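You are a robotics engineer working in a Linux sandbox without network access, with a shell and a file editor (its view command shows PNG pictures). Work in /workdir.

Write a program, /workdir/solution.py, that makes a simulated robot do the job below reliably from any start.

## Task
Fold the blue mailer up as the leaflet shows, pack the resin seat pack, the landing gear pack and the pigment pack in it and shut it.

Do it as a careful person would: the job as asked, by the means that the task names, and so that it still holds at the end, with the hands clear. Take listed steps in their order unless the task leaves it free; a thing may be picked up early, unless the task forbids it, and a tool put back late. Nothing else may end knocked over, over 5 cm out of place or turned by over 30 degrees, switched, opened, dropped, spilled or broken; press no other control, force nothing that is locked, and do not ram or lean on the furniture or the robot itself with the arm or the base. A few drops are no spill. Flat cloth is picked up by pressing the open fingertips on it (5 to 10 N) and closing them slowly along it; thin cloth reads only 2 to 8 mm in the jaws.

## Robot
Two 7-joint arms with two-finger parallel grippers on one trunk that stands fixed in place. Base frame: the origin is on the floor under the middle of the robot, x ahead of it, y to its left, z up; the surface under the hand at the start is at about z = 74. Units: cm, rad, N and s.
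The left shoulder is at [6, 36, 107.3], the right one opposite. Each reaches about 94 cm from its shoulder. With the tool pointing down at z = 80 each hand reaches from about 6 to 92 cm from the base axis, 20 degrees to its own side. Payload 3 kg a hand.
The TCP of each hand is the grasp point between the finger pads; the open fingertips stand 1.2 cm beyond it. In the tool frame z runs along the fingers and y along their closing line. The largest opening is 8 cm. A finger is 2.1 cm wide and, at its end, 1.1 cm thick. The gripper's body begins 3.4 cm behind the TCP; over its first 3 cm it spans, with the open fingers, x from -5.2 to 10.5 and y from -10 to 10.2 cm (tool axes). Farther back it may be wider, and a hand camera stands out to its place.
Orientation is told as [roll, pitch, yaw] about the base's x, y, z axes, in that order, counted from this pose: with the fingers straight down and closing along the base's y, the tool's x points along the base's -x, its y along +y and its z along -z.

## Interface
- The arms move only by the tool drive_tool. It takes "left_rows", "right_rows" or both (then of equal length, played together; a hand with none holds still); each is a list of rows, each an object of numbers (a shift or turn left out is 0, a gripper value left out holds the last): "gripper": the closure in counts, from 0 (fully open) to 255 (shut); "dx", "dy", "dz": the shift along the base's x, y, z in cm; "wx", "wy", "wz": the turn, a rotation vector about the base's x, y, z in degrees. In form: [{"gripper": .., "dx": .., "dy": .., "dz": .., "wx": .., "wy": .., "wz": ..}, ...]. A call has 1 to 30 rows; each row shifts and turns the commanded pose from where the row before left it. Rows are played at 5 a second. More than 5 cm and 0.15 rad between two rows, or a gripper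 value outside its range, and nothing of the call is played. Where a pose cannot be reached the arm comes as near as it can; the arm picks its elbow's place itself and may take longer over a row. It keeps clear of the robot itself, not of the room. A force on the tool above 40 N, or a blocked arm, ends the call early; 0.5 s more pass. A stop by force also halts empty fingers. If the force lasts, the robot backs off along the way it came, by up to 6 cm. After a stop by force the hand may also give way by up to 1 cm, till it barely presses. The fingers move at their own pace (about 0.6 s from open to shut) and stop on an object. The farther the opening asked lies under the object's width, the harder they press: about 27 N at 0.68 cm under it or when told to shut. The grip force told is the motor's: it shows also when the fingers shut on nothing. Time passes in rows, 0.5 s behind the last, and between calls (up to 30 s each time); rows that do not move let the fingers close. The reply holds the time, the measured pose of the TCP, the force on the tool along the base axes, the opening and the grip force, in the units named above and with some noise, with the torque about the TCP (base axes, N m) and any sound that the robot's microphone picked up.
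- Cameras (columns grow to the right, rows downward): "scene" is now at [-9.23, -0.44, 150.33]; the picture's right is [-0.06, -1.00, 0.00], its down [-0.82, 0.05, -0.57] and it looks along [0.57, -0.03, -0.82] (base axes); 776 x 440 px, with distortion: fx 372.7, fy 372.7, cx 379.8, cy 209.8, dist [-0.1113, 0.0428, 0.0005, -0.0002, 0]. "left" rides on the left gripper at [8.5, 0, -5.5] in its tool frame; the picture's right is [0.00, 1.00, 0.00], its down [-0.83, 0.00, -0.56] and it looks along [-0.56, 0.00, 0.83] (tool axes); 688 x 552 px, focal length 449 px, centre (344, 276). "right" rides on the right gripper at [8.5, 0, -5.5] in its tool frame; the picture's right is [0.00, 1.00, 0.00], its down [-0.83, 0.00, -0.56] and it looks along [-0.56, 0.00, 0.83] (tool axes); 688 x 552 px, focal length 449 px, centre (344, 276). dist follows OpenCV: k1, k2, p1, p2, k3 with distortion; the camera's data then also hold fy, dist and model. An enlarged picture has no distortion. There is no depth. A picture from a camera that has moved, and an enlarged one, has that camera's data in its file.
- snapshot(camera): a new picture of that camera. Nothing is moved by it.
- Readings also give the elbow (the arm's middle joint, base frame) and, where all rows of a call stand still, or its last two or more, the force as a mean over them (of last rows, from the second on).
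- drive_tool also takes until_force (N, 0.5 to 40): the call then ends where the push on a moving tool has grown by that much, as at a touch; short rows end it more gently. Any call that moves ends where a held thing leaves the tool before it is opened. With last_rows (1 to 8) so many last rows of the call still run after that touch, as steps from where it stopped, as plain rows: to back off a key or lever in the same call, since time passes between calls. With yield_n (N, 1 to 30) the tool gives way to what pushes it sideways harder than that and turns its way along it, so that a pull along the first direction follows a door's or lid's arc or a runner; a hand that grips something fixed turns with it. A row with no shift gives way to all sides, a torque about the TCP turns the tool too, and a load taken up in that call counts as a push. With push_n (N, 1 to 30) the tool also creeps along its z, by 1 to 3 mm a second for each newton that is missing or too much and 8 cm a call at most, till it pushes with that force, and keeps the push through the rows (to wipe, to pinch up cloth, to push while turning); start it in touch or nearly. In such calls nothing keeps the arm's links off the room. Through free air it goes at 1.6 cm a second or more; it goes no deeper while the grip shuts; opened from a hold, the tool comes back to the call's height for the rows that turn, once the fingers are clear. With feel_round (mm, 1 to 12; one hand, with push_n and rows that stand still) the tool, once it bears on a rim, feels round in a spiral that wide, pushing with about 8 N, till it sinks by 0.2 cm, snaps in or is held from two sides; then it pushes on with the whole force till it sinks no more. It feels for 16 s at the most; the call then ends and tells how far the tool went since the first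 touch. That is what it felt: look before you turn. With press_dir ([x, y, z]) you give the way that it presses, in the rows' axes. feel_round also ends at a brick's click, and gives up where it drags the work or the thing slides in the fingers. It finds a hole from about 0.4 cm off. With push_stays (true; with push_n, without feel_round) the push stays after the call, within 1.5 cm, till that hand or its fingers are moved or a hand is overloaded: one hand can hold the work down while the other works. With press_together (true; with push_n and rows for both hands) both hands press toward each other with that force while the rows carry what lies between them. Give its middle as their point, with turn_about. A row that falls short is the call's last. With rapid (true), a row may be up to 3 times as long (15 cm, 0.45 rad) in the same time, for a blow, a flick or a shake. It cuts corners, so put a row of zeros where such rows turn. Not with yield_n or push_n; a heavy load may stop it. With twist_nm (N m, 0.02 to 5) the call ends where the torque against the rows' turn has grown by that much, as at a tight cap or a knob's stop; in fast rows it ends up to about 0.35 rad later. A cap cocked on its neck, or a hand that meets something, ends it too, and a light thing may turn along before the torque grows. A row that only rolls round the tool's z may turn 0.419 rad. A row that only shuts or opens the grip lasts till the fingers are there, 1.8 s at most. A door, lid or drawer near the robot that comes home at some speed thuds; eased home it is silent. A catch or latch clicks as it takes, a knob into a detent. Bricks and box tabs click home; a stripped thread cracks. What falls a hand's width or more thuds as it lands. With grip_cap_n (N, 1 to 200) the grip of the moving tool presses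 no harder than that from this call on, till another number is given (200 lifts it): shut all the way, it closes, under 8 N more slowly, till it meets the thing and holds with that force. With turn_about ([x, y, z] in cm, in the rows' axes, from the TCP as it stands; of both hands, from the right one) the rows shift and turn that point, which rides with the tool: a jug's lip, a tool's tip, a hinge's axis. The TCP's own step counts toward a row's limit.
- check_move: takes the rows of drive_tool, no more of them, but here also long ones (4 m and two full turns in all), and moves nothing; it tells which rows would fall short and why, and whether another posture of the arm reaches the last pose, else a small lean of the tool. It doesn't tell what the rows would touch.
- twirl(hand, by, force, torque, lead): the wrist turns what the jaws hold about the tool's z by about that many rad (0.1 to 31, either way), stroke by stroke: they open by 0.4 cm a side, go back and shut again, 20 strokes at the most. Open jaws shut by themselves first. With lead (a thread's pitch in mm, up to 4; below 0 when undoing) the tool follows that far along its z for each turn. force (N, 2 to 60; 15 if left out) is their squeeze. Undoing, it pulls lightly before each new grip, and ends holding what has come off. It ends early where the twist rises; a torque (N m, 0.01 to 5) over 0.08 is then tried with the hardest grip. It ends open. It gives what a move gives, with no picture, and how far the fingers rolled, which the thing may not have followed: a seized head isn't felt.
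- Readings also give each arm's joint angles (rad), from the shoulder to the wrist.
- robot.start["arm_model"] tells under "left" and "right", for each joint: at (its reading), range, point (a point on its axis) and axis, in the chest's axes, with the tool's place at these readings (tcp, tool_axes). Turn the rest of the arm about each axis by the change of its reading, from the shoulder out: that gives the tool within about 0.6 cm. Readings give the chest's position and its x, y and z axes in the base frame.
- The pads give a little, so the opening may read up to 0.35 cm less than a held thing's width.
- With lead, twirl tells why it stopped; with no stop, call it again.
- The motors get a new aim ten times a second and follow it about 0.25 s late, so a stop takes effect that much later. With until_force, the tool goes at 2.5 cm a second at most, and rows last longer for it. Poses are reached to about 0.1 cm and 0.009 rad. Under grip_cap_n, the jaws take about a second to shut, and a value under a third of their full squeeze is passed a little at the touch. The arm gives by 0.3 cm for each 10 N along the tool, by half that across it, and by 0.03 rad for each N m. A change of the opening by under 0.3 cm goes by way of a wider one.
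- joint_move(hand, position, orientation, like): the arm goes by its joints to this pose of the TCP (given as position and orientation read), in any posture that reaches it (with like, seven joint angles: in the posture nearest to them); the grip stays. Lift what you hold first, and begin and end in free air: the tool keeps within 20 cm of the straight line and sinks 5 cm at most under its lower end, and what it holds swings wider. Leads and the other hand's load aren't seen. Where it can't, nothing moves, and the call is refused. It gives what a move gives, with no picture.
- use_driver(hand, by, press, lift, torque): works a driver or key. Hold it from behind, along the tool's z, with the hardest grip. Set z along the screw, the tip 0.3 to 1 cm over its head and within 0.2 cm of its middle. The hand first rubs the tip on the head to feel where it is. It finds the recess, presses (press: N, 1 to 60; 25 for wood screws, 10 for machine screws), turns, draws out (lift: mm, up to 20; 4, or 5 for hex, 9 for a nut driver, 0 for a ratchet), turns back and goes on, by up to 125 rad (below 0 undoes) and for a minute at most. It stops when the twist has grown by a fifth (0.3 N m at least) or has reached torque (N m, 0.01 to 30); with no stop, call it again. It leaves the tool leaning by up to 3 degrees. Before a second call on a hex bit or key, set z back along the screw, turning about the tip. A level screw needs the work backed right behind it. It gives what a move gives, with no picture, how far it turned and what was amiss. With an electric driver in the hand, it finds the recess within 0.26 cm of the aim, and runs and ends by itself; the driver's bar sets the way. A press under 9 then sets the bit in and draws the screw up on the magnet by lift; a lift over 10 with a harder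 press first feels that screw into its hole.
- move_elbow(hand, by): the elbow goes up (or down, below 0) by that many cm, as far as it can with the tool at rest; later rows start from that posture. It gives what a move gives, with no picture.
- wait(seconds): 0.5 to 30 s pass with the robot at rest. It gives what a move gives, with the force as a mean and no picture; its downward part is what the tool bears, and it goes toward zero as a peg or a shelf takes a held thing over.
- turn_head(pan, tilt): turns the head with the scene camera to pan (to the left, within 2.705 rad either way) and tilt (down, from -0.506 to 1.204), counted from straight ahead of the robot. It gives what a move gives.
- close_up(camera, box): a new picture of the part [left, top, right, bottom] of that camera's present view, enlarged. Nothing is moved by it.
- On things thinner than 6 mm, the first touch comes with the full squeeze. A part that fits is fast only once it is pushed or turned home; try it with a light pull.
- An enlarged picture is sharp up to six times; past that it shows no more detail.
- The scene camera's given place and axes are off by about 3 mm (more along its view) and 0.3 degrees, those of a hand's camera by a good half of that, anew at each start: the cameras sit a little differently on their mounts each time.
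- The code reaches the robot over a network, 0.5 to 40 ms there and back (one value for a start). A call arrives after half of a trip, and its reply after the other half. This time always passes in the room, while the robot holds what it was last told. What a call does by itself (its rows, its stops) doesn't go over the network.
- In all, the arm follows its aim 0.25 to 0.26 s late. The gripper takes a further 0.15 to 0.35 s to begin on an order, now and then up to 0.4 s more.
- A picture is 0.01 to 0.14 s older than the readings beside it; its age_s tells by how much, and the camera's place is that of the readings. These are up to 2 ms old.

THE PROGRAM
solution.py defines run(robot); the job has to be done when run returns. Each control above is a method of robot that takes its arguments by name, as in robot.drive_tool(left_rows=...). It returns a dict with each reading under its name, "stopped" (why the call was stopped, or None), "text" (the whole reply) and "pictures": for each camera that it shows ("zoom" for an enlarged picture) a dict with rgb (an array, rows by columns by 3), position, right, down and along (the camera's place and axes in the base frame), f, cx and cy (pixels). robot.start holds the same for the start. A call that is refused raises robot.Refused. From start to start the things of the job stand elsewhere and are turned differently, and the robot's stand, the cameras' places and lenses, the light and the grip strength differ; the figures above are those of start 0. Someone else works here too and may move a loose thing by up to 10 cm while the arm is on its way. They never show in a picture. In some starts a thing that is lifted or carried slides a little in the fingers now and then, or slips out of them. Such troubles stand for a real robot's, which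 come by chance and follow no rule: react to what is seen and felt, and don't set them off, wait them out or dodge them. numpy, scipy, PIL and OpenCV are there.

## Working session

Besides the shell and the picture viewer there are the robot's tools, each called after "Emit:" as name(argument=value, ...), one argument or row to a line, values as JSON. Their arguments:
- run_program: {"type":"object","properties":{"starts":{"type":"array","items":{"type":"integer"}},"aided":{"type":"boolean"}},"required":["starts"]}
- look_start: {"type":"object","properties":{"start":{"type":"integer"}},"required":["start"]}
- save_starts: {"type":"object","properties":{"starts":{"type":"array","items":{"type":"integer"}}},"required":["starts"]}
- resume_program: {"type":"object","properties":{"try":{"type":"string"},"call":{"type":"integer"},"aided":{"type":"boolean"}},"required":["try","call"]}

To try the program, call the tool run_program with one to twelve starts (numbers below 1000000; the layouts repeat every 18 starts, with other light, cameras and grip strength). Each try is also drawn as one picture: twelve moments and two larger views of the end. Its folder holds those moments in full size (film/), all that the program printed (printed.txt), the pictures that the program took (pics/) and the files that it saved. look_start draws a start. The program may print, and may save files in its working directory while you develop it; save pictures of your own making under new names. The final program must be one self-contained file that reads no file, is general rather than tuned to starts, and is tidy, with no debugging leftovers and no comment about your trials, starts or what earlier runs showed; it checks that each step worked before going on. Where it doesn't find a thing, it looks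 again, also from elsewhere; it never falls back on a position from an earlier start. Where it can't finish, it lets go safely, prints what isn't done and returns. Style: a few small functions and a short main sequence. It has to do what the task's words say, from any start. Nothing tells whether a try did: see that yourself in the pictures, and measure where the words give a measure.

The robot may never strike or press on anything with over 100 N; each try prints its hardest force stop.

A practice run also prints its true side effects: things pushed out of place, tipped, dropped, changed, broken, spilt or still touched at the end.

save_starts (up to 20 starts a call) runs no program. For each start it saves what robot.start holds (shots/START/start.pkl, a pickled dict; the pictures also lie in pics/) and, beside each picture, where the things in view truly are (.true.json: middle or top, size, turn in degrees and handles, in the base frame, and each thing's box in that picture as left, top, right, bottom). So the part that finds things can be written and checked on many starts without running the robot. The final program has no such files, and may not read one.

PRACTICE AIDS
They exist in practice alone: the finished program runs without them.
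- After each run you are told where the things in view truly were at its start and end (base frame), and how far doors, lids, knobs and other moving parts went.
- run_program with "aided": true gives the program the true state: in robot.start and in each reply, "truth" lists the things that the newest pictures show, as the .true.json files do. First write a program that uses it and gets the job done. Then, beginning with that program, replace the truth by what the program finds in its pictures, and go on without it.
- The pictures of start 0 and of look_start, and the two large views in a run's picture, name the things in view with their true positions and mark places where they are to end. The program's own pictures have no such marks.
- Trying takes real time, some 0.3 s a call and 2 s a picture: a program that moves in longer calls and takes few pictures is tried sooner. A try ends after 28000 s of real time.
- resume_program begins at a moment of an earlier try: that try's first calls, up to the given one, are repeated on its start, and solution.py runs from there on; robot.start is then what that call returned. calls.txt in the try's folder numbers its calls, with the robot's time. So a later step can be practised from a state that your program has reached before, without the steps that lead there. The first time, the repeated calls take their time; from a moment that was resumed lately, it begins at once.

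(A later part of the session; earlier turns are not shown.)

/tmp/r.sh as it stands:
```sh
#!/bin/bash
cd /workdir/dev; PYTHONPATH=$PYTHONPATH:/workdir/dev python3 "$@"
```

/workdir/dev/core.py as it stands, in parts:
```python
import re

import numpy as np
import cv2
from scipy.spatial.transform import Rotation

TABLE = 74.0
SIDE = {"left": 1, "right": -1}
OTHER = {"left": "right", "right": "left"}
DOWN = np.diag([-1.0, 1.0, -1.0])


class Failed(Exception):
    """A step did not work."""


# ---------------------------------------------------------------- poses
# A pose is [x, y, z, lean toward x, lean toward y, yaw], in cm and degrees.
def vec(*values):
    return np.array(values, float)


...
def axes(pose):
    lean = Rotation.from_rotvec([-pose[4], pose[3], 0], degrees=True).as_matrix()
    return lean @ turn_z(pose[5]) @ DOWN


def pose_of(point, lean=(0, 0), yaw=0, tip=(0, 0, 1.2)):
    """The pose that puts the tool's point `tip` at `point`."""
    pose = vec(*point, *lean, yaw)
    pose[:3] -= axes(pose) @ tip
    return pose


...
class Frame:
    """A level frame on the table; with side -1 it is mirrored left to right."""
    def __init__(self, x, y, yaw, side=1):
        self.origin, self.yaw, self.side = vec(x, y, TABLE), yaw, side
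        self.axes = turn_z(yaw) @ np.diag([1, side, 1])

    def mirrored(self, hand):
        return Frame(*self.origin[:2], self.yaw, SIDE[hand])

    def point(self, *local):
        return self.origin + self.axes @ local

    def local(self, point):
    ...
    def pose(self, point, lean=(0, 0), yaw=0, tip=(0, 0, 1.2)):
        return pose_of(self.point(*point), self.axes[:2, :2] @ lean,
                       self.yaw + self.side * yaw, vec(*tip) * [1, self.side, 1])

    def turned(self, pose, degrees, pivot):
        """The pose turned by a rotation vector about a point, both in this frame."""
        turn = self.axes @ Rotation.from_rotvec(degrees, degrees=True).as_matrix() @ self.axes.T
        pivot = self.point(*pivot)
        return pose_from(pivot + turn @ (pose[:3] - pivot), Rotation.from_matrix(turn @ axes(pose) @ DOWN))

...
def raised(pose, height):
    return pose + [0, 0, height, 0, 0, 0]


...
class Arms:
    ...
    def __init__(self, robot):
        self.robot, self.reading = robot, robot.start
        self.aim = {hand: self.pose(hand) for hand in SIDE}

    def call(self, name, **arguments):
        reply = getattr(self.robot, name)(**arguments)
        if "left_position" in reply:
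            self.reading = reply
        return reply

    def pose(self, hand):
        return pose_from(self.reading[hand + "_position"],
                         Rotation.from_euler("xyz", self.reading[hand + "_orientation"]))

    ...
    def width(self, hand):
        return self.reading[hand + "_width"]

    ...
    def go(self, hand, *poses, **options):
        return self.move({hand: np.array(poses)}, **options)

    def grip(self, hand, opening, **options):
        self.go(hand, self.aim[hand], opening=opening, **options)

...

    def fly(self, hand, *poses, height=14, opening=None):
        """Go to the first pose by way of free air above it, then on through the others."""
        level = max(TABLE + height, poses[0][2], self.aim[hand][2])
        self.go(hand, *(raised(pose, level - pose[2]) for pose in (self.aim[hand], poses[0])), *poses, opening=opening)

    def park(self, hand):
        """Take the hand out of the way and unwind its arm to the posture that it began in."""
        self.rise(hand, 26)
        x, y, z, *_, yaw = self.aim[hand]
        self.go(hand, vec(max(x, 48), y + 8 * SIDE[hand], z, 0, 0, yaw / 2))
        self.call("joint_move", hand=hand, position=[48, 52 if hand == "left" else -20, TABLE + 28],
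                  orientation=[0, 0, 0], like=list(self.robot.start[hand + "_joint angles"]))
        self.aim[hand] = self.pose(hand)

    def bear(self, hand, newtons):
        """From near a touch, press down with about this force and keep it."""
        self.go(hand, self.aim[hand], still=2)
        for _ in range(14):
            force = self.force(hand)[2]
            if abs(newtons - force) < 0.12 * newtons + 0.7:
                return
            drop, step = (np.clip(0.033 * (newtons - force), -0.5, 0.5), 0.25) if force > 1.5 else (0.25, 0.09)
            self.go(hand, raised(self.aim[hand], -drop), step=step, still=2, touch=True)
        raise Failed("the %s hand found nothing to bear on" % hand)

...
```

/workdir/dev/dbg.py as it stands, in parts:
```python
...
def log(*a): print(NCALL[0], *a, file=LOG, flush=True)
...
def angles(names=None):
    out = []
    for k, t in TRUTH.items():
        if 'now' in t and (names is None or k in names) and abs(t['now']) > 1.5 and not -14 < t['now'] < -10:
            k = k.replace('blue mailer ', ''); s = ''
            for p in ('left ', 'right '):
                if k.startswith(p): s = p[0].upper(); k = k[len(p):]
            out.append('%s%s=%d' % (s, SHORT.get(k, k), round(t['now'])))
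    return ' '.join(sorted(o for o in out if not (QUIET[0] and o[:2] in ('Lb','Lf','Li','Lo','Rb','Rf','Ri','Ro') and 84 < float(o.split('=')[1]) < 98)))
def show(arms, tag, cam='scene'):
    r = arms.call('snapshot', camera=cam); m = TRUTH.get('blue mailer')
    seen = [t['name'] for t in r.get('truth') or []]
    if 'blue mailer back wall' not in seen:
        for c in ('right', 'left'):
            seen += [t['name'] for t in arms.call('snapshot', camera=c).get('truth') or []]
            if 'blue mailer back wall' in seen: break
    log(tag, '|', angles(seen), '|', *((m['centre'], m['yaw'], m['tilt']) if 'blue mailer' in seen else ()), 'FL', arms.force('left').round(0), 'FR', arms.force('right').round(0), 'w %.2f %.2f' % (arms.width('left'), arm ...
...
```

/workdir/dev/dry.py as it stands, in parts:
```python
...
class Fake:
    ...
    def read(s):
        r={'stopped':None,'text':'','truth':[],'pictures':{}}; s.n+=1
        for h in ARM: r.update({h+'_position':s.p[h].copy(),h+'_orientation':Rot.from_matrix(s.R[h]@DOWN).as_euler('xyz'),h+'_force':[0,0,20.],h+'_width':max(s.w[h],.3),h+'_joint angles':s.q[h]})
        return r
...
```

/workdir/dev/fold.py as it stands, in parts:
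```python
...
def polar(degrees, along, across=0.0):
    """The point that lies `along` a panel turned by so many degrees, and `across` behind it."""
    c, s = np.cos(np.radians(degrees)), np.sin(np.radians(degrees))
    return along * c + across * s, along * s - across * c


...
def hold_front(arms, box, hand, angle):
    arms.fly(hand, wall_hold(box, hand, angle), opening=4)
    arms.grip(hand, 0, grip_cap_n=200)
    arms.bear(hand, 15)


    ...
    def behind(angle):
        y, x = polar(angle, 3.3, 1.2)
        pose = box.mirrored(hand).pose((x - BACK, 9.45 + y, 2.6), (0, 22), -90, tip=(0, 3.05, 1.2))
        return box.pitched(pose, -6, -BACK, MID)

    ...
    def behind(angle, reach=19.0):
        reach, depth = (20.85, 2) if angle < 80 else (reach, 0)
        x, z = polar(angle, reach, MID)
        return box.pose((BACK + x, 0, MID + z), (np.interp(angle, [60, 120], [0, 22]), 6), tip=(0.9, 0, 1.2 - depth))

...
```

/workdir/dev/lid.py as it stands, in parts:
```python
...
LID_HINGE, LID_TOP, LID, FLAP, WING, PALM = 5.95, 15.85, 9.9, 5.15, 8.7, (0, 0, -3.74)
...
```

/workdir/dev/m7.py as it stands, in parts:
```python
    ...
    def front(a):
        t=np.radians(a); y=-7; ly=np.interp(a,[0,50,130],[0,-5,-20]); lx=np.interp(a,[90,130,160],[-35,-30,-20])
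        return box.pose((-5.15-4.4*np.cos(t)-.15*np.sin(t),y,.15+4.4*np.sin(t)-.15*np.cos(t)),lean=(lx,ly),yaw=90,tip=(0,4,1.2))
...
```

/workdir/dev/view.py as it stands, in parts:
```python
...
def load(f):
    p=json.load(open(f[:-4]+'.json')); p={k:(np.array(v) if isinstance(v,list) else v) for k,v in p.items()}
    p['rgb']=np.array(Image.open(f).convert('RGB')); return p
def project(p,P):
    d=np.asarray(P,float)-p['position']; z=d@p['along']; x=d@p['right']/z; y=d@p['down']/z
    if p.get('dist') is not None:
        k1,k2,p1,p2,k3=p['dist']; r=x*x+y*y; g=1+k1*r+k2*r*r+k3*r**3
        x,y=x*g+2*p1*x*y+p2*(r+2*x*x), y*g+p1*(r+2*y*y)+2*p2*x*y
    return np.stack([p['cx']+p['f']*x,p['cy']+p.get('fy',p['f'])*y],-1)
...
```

View /workdir/pics/s.png

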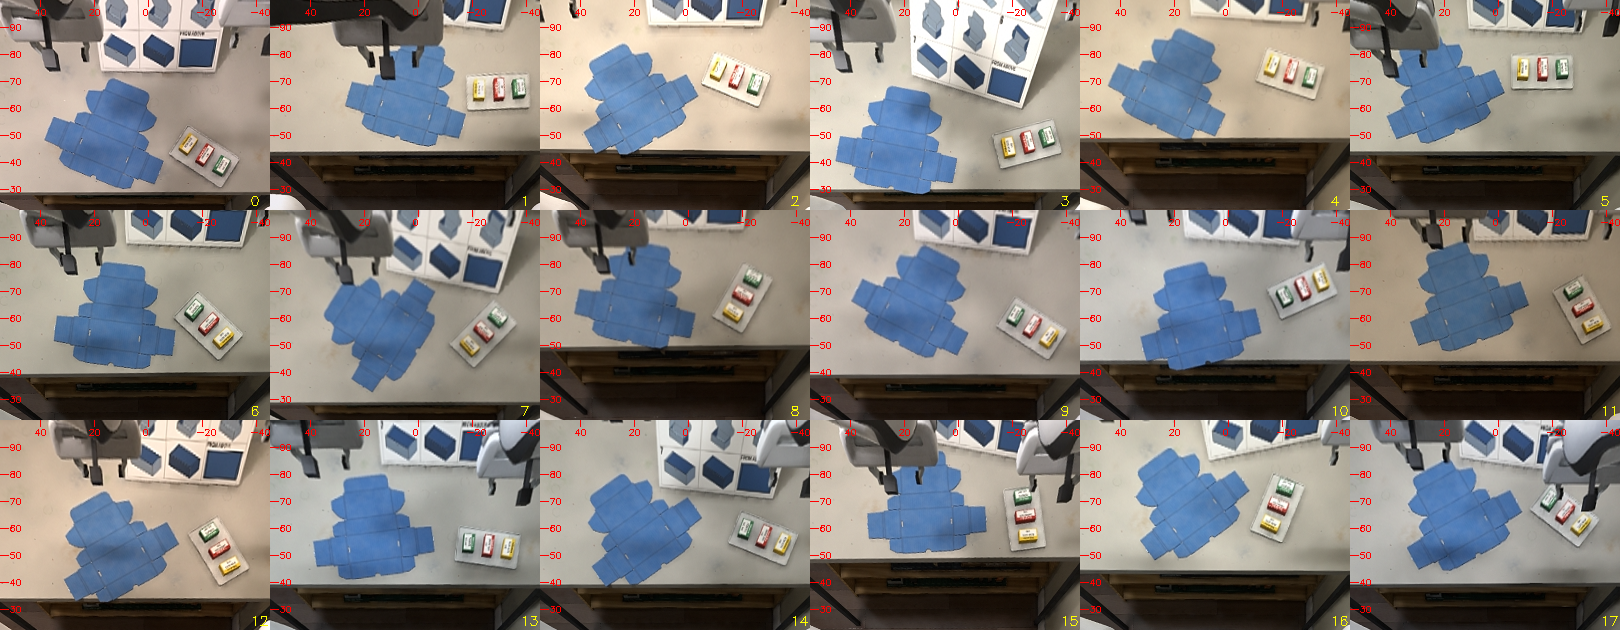

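```bash
cd /workdir
cat runs/072_start13/log.txt | sed 's/Lt=8. //;s/Rt=8. //;s/, 74\.[12]\]/]/;s/\. /,/g;s/  */ /g;s/\.\]/]/g;s/-0\([],]\)/0\1/g;s/, /,/g;s/\[ /[/g;s/blue mailer //' | grep '|' | cut -c1-175
```

```text
17 pulled | | [45.2,16.6] -90.0 0 FL [0,0,0] FR [0,0,0] w 0.01 0.00
27 held | F=-2 | [45.3,16.8] -90.0 0 FL [0,0,0] FR [-6,-6,22] w 0.01 6.57
29 rocked | F=-6 | [45.1,16.8,75.2] -90.0 10 FL [0,0,0] FR [-3,1,4] w 0.01 6.64
31 under | F=-6 Lw=-3 | [45.1,16.7,75.2] -91.0 10 FL [2,1,0] FR [-2,1,2] w 0.01 6.64
33 down | B=9 F=-2 lid=7 | [45.3,16.7] -91.0 0 FL [0,1,-2] FR [-4,-5,20] w 0.01 6.62
36 lid up | B=89 F=-2 lid=9 tuck flap=2 | [45.4,16.6] -92.0 0 FL [0,1,-1] FR [-2,-5,19] w 0.01 6.63
38 lid rest | B=46 F=-2 | [45.4,16.7] -92.0 0 FL [0,-1,0] FR [-1,-4,18] w 0.01 6.63
49 held | B=46 | [45.4,16.5] -91.0 0 FL [-7,1,26] FR [-1,0,-1] w 0.01 8.01
55 front over | B=45 F=145 Lfe=-24 Rfe=-24 | [45.7,16.4] -90.0 0 FL [0,-2,24] FR [-4,1,9] w 0.01 8.01
57 front back | B=45 F=86 | [45.7,16.4] -90.0 0 FL [-1,-2,25] FR [0,1,0] w 0.01 8.01
71 carried | B=44 F=84 | [49.0,27.0] -76.0 0 FL [1,0,0] FR [0,1,0] w 0.01 3.97
83 behind | B=44 F=84 | [49.0,27.0] -76.0 0 FL [1,0,0] FR [-7,-5,24] w 0.01 6.38
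85 back132 | B=127 F=84 lid=7 | [48.9,27.0] -76.0 0 FL [0,2,0] FR [-6,-5,24] w 0.01 6.38
87 slid | B=131 F=84 | [48.9,27.0] -76.0 0 FL [1,0,3] FR [-6,-4,24] w 0.01 6.38
94 pressed | B=149 F=84 Lbe=-30 Rbe=-30 | [48.9,27.0] -76.0 0 FL [0,2,12] FR [-5,-4,24] w 0.01 6.38
96 back rest | B=89 F=84 Rbe=-14 | [48.9,27.0] -76.0 0 FL [-1,0,0] FR [-6,-4,24] w 0.01 6.38
104 be start | Lbe=-14 Rbe=-14 | [48.9,27.1] -76.0 0 FL [0,0,0] FR [-4,-4,24] w 7.98 6.38
106 be170 | B=61 F=84 Lbe=172 | [49.0,27.1] -76.0 0 FL [-1,0,0] FR [-4,-2,23] w 0.94 6.38
112 be out | Lbe=102 | [49.0,27.1] -76.0 0 FL [0,-1,-1] FR [-5,-2,22] w 7.87 6.38
123 ear150 | B=69 F=86 Lbe=102 Lfe=152 | [49.1,27.1] -76.0 0 FL [0,1,0] FR [-2,0,12] w 5.00 0.28
127 ear pinched | B=69 F=86 Lbe=102 Lfe=172 | [48.9,27.1] -75.0 0 FL [3,1,0] FR [-3,-1,13] w 0.69 0.28
130 ears | B=69 F=86 Lbe=102 Lfe=101 | [49.1,27.1] -76.0 0 FL [0,0,0] FR [-2,0,12] w 4.99 0.28 L j4 0.14
134 lid pushed | B=90 F=86 lid=7 tuck flap=8 | [48.9,27.1] -75.0 1 FL [3,2,1] FR [-5,-3,12] w 0.03 0.28
136 lid stands | B=89 F=86 Lfe=101 | [49.1,27.1] -76.0 0 FL [1,1,0] FR [-1,0,10] w 0.03 0.28
137 ready | B=89 F=86 Lfe=101 | [49.1,27.1] -76.0 0 FL [1,1,0] FR [-1,0,10] w 0.03 0.28
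141 lifted | B=87 F=80 Ro=4 | [49.1,26.9,76.7] -76.0 10 FL [0,0,0] FR [0,-1,0] w 0.03 0.27
144 down | B=86 F=86 Lfe=101 Li=5 Lo=11 Lt=6 | [49.1,27.0] -77.0 0 FL [0,1,-1] FR [-4,-2,11] w 0.03 0.28
148 side87 | B=86 F=86 Lbe=102 Lfe=101 Li=6 Lo=83 Lt=7 | [49.1,27.0] -76.0 0 FL [1,1,0] FR [-1,0,10] w 0.03 0.28
150 turned | B=83 F=86 Lbe=102 Lfe=101 Li=5 Lo=85 Lt=6 Rfe=-10 | [49.1,27.0] -76.0 0 FL [-1,0,0] FR [0,1,9] w 0.03 0.28
154 rolled | B=84 F=90 Lbe=94 Lfe=96 Li=58 Lo=90 Lt=90 Rfe=-10 | [49.1,27.1] -76.0 0 FL [0,-1,1] FR [2,0,6] w 4.36 0.28
157 pinch | B=84 F=90 Lbe=90 Lfe=90 Li=111 Lo=90 Lt=69 Rfe=-10 | [49.0,27.1] -76.0 0 FL [1,6,3] FR [0,-2,8] w 0.87 0.28
163 borne | B=84 F=90 Lbe=90 Lfe=90 Li=92 Lo=90 Rfe=-10 | [49.0,27.1] -76.0 0 FL [-5,5,21] FR [0,-1,8] w 0.95 0.28
166 shut | B=84 F=90 Lbe=90 Lfe=90 Li=91 Lo=90 Rfe=-10 | [49.1,27.1] -76.0 0 FL [0,-1,-1] FR [0,0,8] w 3.01 0.28
182 be start | F=90 Lbe=90 Lfe=89 Li=91 Lo=90 | [49.1,27.1] -76.0 0 FL [-1,-1,14] FR [0,0,0] w 0.29 7.97
184 be170 | B=83 F=90 Lbe=90 Lfe=89 Li=91 Lo=90 Rbe=162 Rfe=-10 | [49.3,27.3] -75.0 0 FL [1,-2,13] FR [-4,1,0] w 0.29 0.93
188 be out | B=82 F=90 Lbe=90 Lfe=90 Li=96 Lo=90 Rfe=-10 | [49.2,27.2] -76.0 0 FL [1,0,12] FR [-1,0,0] w 0.29 8.00
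191 ear150 | B=83 F=90 Lbe=90 Lfe=89 Li=96 Lo=90 Rbe=96 Rfe=156 | [49.2,27.2] -76.0 0 FL [0,-1,13] FR [1,0,0] w 0.29 4.96
195 ear pinched | B=83 F=89 Lbe=90 Lfe=89 Li=96 Lo=90 Rbe=96 Rfe=172 | [49.0,27.0] -77.0 1 FL [-6,-2,13] FR [4,1,0] w 0.32 0.71
198 ears | B=83 F=90 Lbe=90 Lfe=89 Li=96 Lo=90 Rbe=96 Rfe=101 | [49.1,27.1] -76.0 0 FL [0,0,14] FR [0,-1,0] w 0.29 5.02
203 lifted | B=83 F=90 Lbe=90 Lfe=89 Li=96 Lo=90 | [49.0,27.5,75.9] -76.0 8 FL [1,0,-1] FR [1,0,0] w 0.29 0.00
206 down | B=83 F=90 Lbe=90 Lfe=89 Li=96 Lo=90 Rfe=101 Ri=5 Ro=10 Rt=6 | [49.1,27.3] -76.0 0 FL [0,1,12] FR [1,0,0] w 0.29 0.00
209 side87 | B=83 F=90 Lbe=90 Lfe=89 Li=96 Lo=90 Rbe=96 Rfe=101 Ri=6 Ro=81 Rt=7 | [49.1,27.3] -76.0 0 FL [-1,0,11] FR [0,-1,-1] w 0.29 0.00
211 turned | B=83 F=90 Lo=90 Rbe=96 Rfe=101 Ri=5 Ro=84 | [49.1,27.3] -76.0 0 FL [-1,1,10] FR [0,-1,1] w 0.29 0.00
214 rolled | B=83 F=90 Lo=90 Rbe=93 Rfe=95 Ri=65 Ro=90 | [49.1,27.3] -76.0 0 FL [0,1,10] FR [1,1,1] w 0.29 4.44
217 pinch | B=83 F=90 Lo=90 Rbe=90 Rfe=90 Ri=109 Ro=90 | [49.1,27.1] -76.0 0 FL [1,-1,10] FR [-1,0,3] w 0.29 0.88
224 borne | B=83 F=90 Lo=90 Rbe=90 Rfe=90 Ri=95 Ro=90 | [49.2,27.2] -76.0 0 FL [3,0,9] FR [-1,-3,19] w 0.29 0.94
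227 shut | B=83 F=90 Lo=90 Rbe=89 Rfe=90 Ri=94 Ro=90 | [49.1,27.2] -76.0 0 FL [0,-2,9] FR [1,0,0] w 0.29 3.04
230 formed | B=83 F=90 Li=96 Lo=90 Rbe=89 Rfe=90 Ri=94 Ro=90 | [49.1,27.2] -76.0 0 FL [-1,-1,-1] FR [0,1,0] w 3.98 3.04 L j4 0.24
```

```bash
cd /workdir; ls runs/082_start13 runs/082_start13/pics | head -20; cat runs/082_start13/pics/387_zoom.json; echo; cat runs/082_start13/pics/382_scene.json; ls shots/3/pics; cat > /tmp/a.py <<'E'
from view import *
out=[]
for s in range(18):
    p=load('/workdir/shots/%d/pics/000_scene.png'%s); T={}
    import glob
    for f in glob.glob('/workdir/shots/%d/pics/*.true.json'%s):
        d=json.load(open(f)); d=d if isinstance(d,list) else d.get('things',d)
        for t in d: T.setdefault(t['name'],t)
    def col(P):
        u,v=project(p,P).astype(int); return np.median(p['rgb'][v-1:v+2,u-1:u+2].reshape(-1,3),0).astype(int)
    c=np.array(T['blue mailer']['centre']); r=np.array(T['landing gear pack']['centre'])
    print(s,col(c),col([r[0]-0,r[1]-17,74]),end=' | ' if s%3<2 else '\n')
    u,v=project(p,r).astype(int); out.append(cv2.resize(p['rgb'][v-36:v+36,u-50:u+50],None,fx=2.5,fy=2.5,interpolation=cv2.INTER_CUBIC))
Image.fromarray(np.vstack([np.hstack(out[i:i+6]) for i in (0,6,12)])).save('/workdir/pics/s.png')
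E
/tmp/r.sh /tmp/a.py
```

```text
runs/082_start13:
calls.txt
film
film.png
log.txt
pics
printed.txt
solution.py

runs/082_start13/pics:
350_scene.json
350_scene.png
351_scene.json
351_scene.png
353_scene.json
353_scene.png
355_scene.json
355_scene.png
357_scene.json
357_scene.png
{"position": [-8.73, 0.34, 150.99], "right": [0.0429, -0.9991, 0.0001], "down": [-0.7672, -0.0329, -0.6406], "along": [0.64, 0.0274, -0.7679], "f": 904.5, "cx": 681.5, "cy": 235.7, "age_s": 0.043}
000_left.json
000_left.png
000_left.true.json
000_right.json
000_right.png
000_right.true.json
000_scene.json
000_scene.png
000_scene.true.json
0 [ 73 105 153] [162 146 133] | 1 [ 92 134 181] [178 165 145] | 2 [102 144 192] [228 205 179]
3 [ 92 132 187] [164 153 134] | 4 [ 99 140 183] [187 170 145] | 5 [ 77 118 164] [167 160 143]
6 [ 70 104 147] [160 155 138] | 7 [ 76 115 164] [144 138 124] | 8 [ 75 108 151] [147 137 121]
9 [ 71 106 154] [162 150 136] | 10 [ 73 110 165] [162 158 151] | 11 [ 72 102 133] [137 122 102]
12 [ 72  98 135] [144 124 103] | 13 [ 79 125 187] [150 147 136] | 14 [ 68 104 153] [135 130 117]
15 [ 85 126 179] [167 153 132] | 16 [ 86 132 184] [185 180 164] | 17 [ 81 126 185] [156 153 147]cat: runs/082_start13/pics/382_scene.json: No such file or directory
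```

View /workdir/pics/s.png

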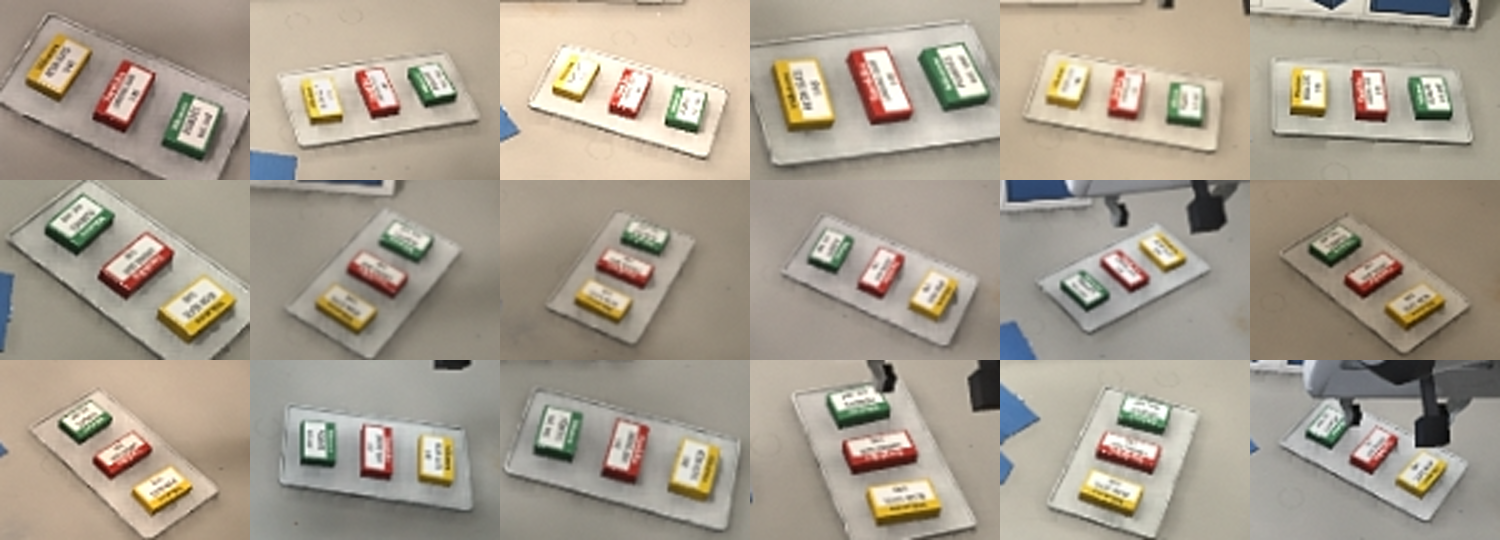

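```bash
cd /workdir; mkdir -p old; cp dev/core.py dev/fold.py dev/lid.py dev/m9.py dev/dbg.py dev/dry.py old/
cat > dev/see.py <<'E'


# ---------------------------------------------------------------- the mailer's shape
# Its frame lies under the middle of the base: x runs toward the lid, y to the left.

BACK, END, MID = 5.15, 9.8, 0.15        # the creases round the base, and half the card's thickness
WALL, LID, FLAP, WING = 5.8, 9.9, 5.15, 8.7


def polar(degrees, along, across=0.0):
    """The point that lies `along` a panel turned by so many degrees, and `across` behind it."""
    c, s = np.cos(np.radians(degrees)), np.sin(np.radians(degrees))
    return along * c + across * s, along * s - across * c


def flat_face(half):
    return vec(*[(x, y, 2 * MID) for x, y in half], *[(x, -y, 2 * MID) for x, y in half[::-1]])


def block(length, width, height):
    square = vec((-1, -1), (1, -1), (1, 1), (-1, 1)) * (length / 2, width / 2)
    low, high = (np.column_stack([square, [z] * 4]) for z in (0, height))
    return [low, high] + [vec(low[k - 1], low[k], high[k], high[k - 1]) for k in range(4)]


def lid_face(angle):
    face = flat_face([(5.15, 9.45), (5.4, 13.7), (5.8, 14.1), (9.1, 14.1), (10.6, 11.6), (10.75, 9.5), (11.25, 9.2),
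                      (11.65, 10.2), (13.1, 11.9), (15.3, 13.55), (18.4, 13.55), (20.1, 8.75), (20.85, 8.75),
                      (20.85, 8.3), (24, 8.3), (25.3, 7.7), (26, 6.2)])
    x, z = polar(angle, face[:, 0] - BACK, -MID)
    return np.column_stack([BACK + x, face[:, 1], MID + z])


FRONT = flat_face([(-5.15, 9.45), (-5.4, 13.7), (-5.8, 14.1), (-9.1, 14.1), (-10.6, 11.6), (-10.75, 9.5), (-10.95, 9.5)])
LEFT = flat_face([(0, 5.3), (15.65, 5.3), (15.8, 4.85), (16.35, 4.85), (21.8, 4.55), (21.8, 0.9), (22.1, 0.8)])[:, [1, 0, 2]]
RIGHT = LEFT * (1, -1, 1)
SHELL = block(10.6, 19.9, 6.1)
BLANK = [FRONT, LEFT, RIGHT, lid_face(0)]


# ---------------------------------------------------------------- seeing

class View:
    """A picture with its camera; `error` is the shift and the turn of the camera on its mount."""

    def __init__(self, picture, error=(0,) * 6):
        self.place, self.error = vec(*picture["position"]), vec(*error)
        self.axes = vec(picture["right"], picture["down"], picture["along"])
        self.focal, self.centre = picture["f"], vec(picture["cx"], picture["cy"]) - 0.5
        rgb = cv2.GaussianBlur(picture["rgb"].astype(np.float32), (0, 0), 0.8)
        self.rgb = rgb / np.median(rgb[rgb[..., 0] >= np.percentile(rgb[..., 0], 70)], axis=0)
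        red, _, blue = cv2.split(self.rgb)
        self.blue = blue - red > 0.2 * (blue + red) + 0.02
        self.rim = np.where(self.blue, 0.5 - distance_transform_edt(self.blue), distance_transform_edt(~self.blue) - 0.5)

    def local(self, points):
        turn = Rotation.from_rotvec(self.error[3:], degrees=True).as_matrix()
        return (points - self.place) @ self.axes.T @ turn + self.error[:3]

    def project(self, points):
        local = self.local(points)
        return self.centre + self.focal * local[..., :2] / np.maximum(local[..., 2:], 1)

    def sample(self, image, points, outside=0.0):
        pixels = np.moveaxis(self.project(points), -1, 0)[::-1]
        return map_coordinates(image.astype(np.float32), pixels, order=1, cval=outside)

    def gaps(self, points):
        """How far outside the blue the points appear, in cm."""
        return self.sample(self.rim, points, 99) * self.local(points)[..., 2] / self.focal

    def on_plane(self, pixel, height):
        ray = vec(*(pixel - self.centre) / self.focal, 1) @ self.axes
        return self.place + ray * (TABLE + height - self.place[2]) / ray[2]

    def cover(self, box, faces):
        mask = np.zeros(self.blue.shape, np.uint8)
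        for face in faces:
            cv2.fillPoly(mask, [np.rint(self.project(box.points(face))).astype(np.int32)], 1)
        return mask

    def outline(self, box, faces, behind=()):
        """Points on those edges of the faces that should show against the table."""
        points = np.vstack([np.linspace(a, b, 1 + int(np.linalg.norm(b - a) / 0.4), endpoint=False)
                            for face in faces for a, b in zip(face, np.roll(face, 1, axis=0))])
        inner = cv2.erode(self.cover(box, [*faces, *behind]), np.ones((3, 3), np.uint8))
        return points[self.sample(inner, box.points(points), 1) < 0.9]

    def agreement(self, box, faces, behind=()):
        gaps = self.gaps(box.points(self.outline(box, faces, behind)))
        return np.sum(np.abs(gaps) < 0.3) / max(len(gaps), 30)

    def fit(self, box, faces, behind=()):
        for scale in (0.6, 0.15):
            points = self.outline(box, faces, behind)
            if len(points) > 30:
                box = Frame(*least_squares(lambda place: self.gaps(Frame(*place).points(points)), box.place,
                                           loss="cauchy", f_scale=scale, x_scale=(1, 1, 4)).x)
        return box

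    def search(self, box, faces, shift, turn):
        """The place near the given one where the outline of the faces runs best along the rim of the blue."""
        points = self.outline(box, faces)[::3]
        shifts = np.mgrid[-shift:shift + 0.1, -shift:shift + 0.1, :1].reshape(3, -1, 1).transpose(1, 2, 0)
        yaws = box.yaw + np.arange(-turn, turn + 1, 4)
        costs = [np.minimum(np.abs(self.gaps(Frame(*box.place[:2], yaw).points(points) + shifts)), 1.2).sum(axis=1)
                 for yaw in yaws]
        best_yaw, best_shift = np.unravel_index(np.argmin(costs), np.shape(costs))
        return Frame(*(box.origin + shifts[best_shift, 0])[:2], yaws[best_yaw])

    def pack(self, pack, edge):
        """The frame under a pack, from the hull of its colour, or None."""
        hue, strength, value = cv2.split(cv2.cvtColor(self.rgb, cv2.COLOR_RGB2HSV))
        mask = (np.abs((hue - pack.hue + 180) % 360 - 180) < pack.spread) & (strength > 0.38) & (value > 0.15)
        mask = cv2.morphologyEx(mask.astype(np.uint8), cv2.MORPH_CLOSE, np.ones((5, 5), np.uint8))
        hulls = [cv2.convexHull(blob)[:, 0].astype(np.float32)
                 for blob in cv2.findContours(mask, cv2.RETR_EXTERNAL, cv2.CHAIN_APPROX_SIMPLE)[0]]
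        hulls = [hull for hull in hulls if self.on_plane(hull.mean(axis=0), 1)[0] > edge and cv2.contourArea(hull) > 60]
        if not hulls:
            return None
        hull, corners = max(hulls, key=cv2.contourArea), np.vstack(block(pack.length, pack.width, PACK_HEIGHT)[:2])

        def misfit(place):
            shape = cv2.convexHull(self.project(Frame(*place).points(corners + (0, 0, TRAY))).astype(np.float32))
            common = cv2.intersectConvexConvex(shape, hull)[0]
            return 1 - common / (cv2.contourArea(shape) + cv2.contourArea(hull) - common)

        first = min((vec(*self.on_plane(hull.mean(axis=0), 1.2)[:2], yaw) for yaw in range(-90, 90, 10)), key=misfit)
        best = minimize(misfit, first, method="Nelder-Mead",
                        options={"initial_simplex": first + vec((0, 0, 0), (0.5, 0, 0), (0, 0.5, 0), (0, 0, 5))})
        return Frame(*best.x[:2], (best.x[2] + 90) % 180 - 90) if best.fun < 0.45 else None


class Eyes:
    """Keeps track of the mailer with the head camera, which it first sets right against a hand's camera."""

    def __init__(self, arms):
        self.arms, self.error, self.box, self.view = arms, np.zeros(6), None, None
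        arms.call("turn_head", pan=0.08, tilt=0.87)
        self.find(BLANK)
        self.calibrate()
        self.edge = self.table_edge()

    def look(self):
        camera = self.arms.robot.start["pictures"]["scene"]
        centre, half = vec(camera["cx"], camera["cy"]), camera["f"] * vec(0.56, 0.32)
        window = [int(value) for value in (*centre - half, *centre + half)]
        return View(self.arms.call("close_up", camera="scene", box=window)["pictures"]["zoom"], self.error)

    def through(self, hand):
        return View(self.arms.call("snapshot", camera=hand)["pictures"][hand])

    def views(self, hand):
        """Pictures of the table: from the head, with the hands out of the way, then from a hand at several places."""
        self.arms.clear()
        yield self.look()
        for x, y in ((44, 22), (56, 22), (50, 4)):
            self.arms.fly(hand, pose_of((x, y * SIDE[hand], TABLE + 32), (15, 0)))
            view = self.through(hand)
            self.arms.clear()
            yield view

    def find(self, faces, lid=None):
        """The mailer's frame, from the faces that lie firm; `lid` is about the angle at which its lid stands."""
        behind = [] if lid is None else [lid_face(lid)]
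        for self.view in self.views("left"):
            near = self.box or Frame(54, 14, 0)
            for shift, turn in ((0, 0), (12, 32), (22, 88))[0 if self.box else 2:]:
                box = self.view.fit(self.view.search(near, faces + behind, shift, turn), faces, behind)
                share = self.view.agreement(box, faces, behind); log('find', shift, box.place, '%.2f' % share, vs_truth(box))
                if share > 0.6:
                    self.box = box
                    return box
        raise Failed("the mailer is not seen in the shape that it should have")

    def lid_angle(self):
        angle = max(range(0, 100, 2), key=lambda angle: self.view.agreement(self.box, [lid_face(angle)], [LEFT, RIGHT])); log('lid angle', angle)
        return angle

    def calibrate(self):
        """See the blank through the left hand's camera from two sides, and solve for both cameras' errors."""
        views = []
        for yaw in (-80, 70):
            self.arms.fly("left", pose_of((max(self.box.place[0] + 2, 48), self.box.place[1], TABLE + 28), yaw=yaw))
            views.append(self.through("left"))
        box = self.find(BLANK)
        views.append(self.view)
        outlines = [view.outline(box, BLANK) for view in views]

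        def gaps(values):
            views[0].error = views[1].error = values[3:9]
            views[2].error = values[9:]
            return np.concatenate([view.gaps(Frame(*values[:3]).points(points)) for view, points in zip(views, outlines)]
                                  + [0.25 * values[3:]])

        values = vec(*box.place, *np.zeros(12))
        for scale in (0.6, 0.12):
            values = least_squares(gaps, values, loss="cauchy", f_scale=scale).x
        self.box, self.error = Frame(*values[:3]), values[9:]; log('cal', values[3:], vs_truth(self.box), ['%.2f' % v.agreement(self.box, BLANK) for v in views])

    def table_edge(self):
        """The x at which the table's top ends in front."""
        grid = np.mgrid[22:60:0.1, -15:35:0.5, TABLE:TABLE + 1].squeeze().transpose(1, 2, 0)
        light = np.median(np.log(self.view.sample(self.view.rgb[..., 2], grid) + 0.05), axis=1)
        rise = light[6:] - light[:-6]
        lit = light[6:] > np.median(light[-60:]) - 0.5
        edge = grid[3 + np.argmax(rise * lit), 0, 0]; log('edge', edge)
        return edge
E
python3 - <<'E'
s=open('/workdir/dev/core.py').read()
s=s.replace('''import re

import numpy as np
import cv2
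from scipy.spatial.transform import Rotation
''','''import re
from collections import namedtuple

import cv2
import numpy as np
from scipy.ndimage import distance_transform_edt, map_coordinates
from scipy.optimize import least_squares, minimize
from scipy.spatial.transform import Rotation
''')
s=s.replace('''DOWN = np.diag([-1.0, 1.0, -1.0])
''','''DOWN = np.diag([-1.0, 1.0, -1.0])
PARK = {"left": (48, 52, TABLE + 30, 0, 0, 0), "right": (46, -30, TABLE + 32, 0, 0, 0)}

Pack = namedtuple("Pack", "name hue spread length width place")
PACKS = (Pack("resin seat pack", 52, 14, 6.6, 4.0, 4.7), Pack("landing gear pack", 358, 16, 7.2, 3.6, 0),
         Pack("pigment pack", 150, 35, 6.0, 4.2, -4.7))
PACK_HEIGHT, TRAY = 1.6, 0.4
''')
s=s.replace('''        self.origin, self.yaw, self.side = vec(x, y, TABLE), yaw, side
''','''        self.place, self.origin, self.yaw, self.side = vec(x, y, yaw), vec(x, y, TABLE), yaw, side
''')
s=s.replace('''        return Frame(*self.origin[:2], self.yaw, SIDE[hand])

    def point(self, *local):
        return self.origin + self.axes @ local
''','''        return Frame(*self.place, SIDE[hand])

    def near(self, other, shift, turn):
        return np.all(np.abs(self.place - other.place) < (*shift, turn))

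    def points(self, local):
        return self.origin + np.asarray(local) @ self.axes.T
''')
s=s.replace("self.point(*point)","self.points(point)").replace("self.point(*pivot)","self.points(pivot)")
a=s.index("    def fly("); b=s.index("    def bear(")
s=s[:a]+'''    def fly(self, hand, *poses, height=14, opening=None):
        """Go to the first pose by way of free air above it, then on through the others."""
        over = (raised(pose, max(0, TABLE + height - pose[2])) for pose in (self.aim[hand], poses[0]))
        self.go(hand, *over, *poses, opening=opening)

    def park(self, hand):
        """Take the hand out of the way and unwind its arm to the posture that it began in."""
        if np.allclose(self.aim[hand], PARK[hand], atol=1):
            return
        self.fly(hand, vec(*PARK[hand]), height=24 if hand == "left" else 16)
        self.call("joint_move", hand=hand, position=list(PARK[hand][:3]), orientation=[0, 0, 0],
                  like=list(self.robot.start[hand + "_joint angles"]))
        self.aim[hand] = self.pose(hand)

    def clear(self):
        for hand in SIDE:
            self.park(hand)

    def pinch(self, hand, thing, least, most, **options):
        self.grip(hand, 0, still=2, touch=True, **options)
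        if not least < self.width(hand) < most:
            raise Failed("the %s hand did not catch %s" % (hand, thing))

'''+s[b:]
s=s.replace('''        self.robot, self.reading = robot, robot.start
''','''        self.robot, self.reading, self.clicks = robot, robot.start, 0
''')
s=s.replace('''            self.reading = reply
''','''            self.reading = reply
        self.clicks += "click" in str(reply.get("heard"))
''')
s=s.rstrip()+'\n'
open('/workdir/dev/core.py','w').write(s)
E
grep -h HEARD runs/072_start13/log.txt; cat runs/082_start13/printed.txt | head; python3 - <<'E'
import pickle
S=pickle.load(open('/workdir/shots/13/start.pkl','rb')); print(list(S)); print({k:(v if k!='rgb' else v.shape) for k,v in S['pictures']['scene'].items()})
E
```

```text
160 HEARD click
221 HEARD click
['stopped', 'text', 'time', 'left_position', 'left_orientation', 'left_force', 'left_ft_torque', 'left_width', 'left_gripper_force', 'left_joint angles', 'left_elbow', 'right_position', 'right_orientation', 'right_force', 'right_ft_torque', 'right_width', 'right_gripper_force', 'right_joint angles', 'right_elbow', 'chest position', 'chest axes', 'head pan, tilt', 'pictures', 'arm_model']
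{'position': array([ -8.72,   0.33, 150.99]), 'right': array([ 0.0428, -0.9991,  0.    ]), 'down': array([-0.7672, -0.0329, -0.6406]), 'along': array([ 0.64  ,  0.0274, -0.7679]), 'f': 318.6, 'cx': 379.8, 'cy': 209.8, 'fy': 318.7, 'dist': array([-0.1113,  0.0428,  0.0005, -0.0002,  0.    ]), 'model': 'radial', 'age_s': 0.046, 'rgb': (440, 776, 3)}
```

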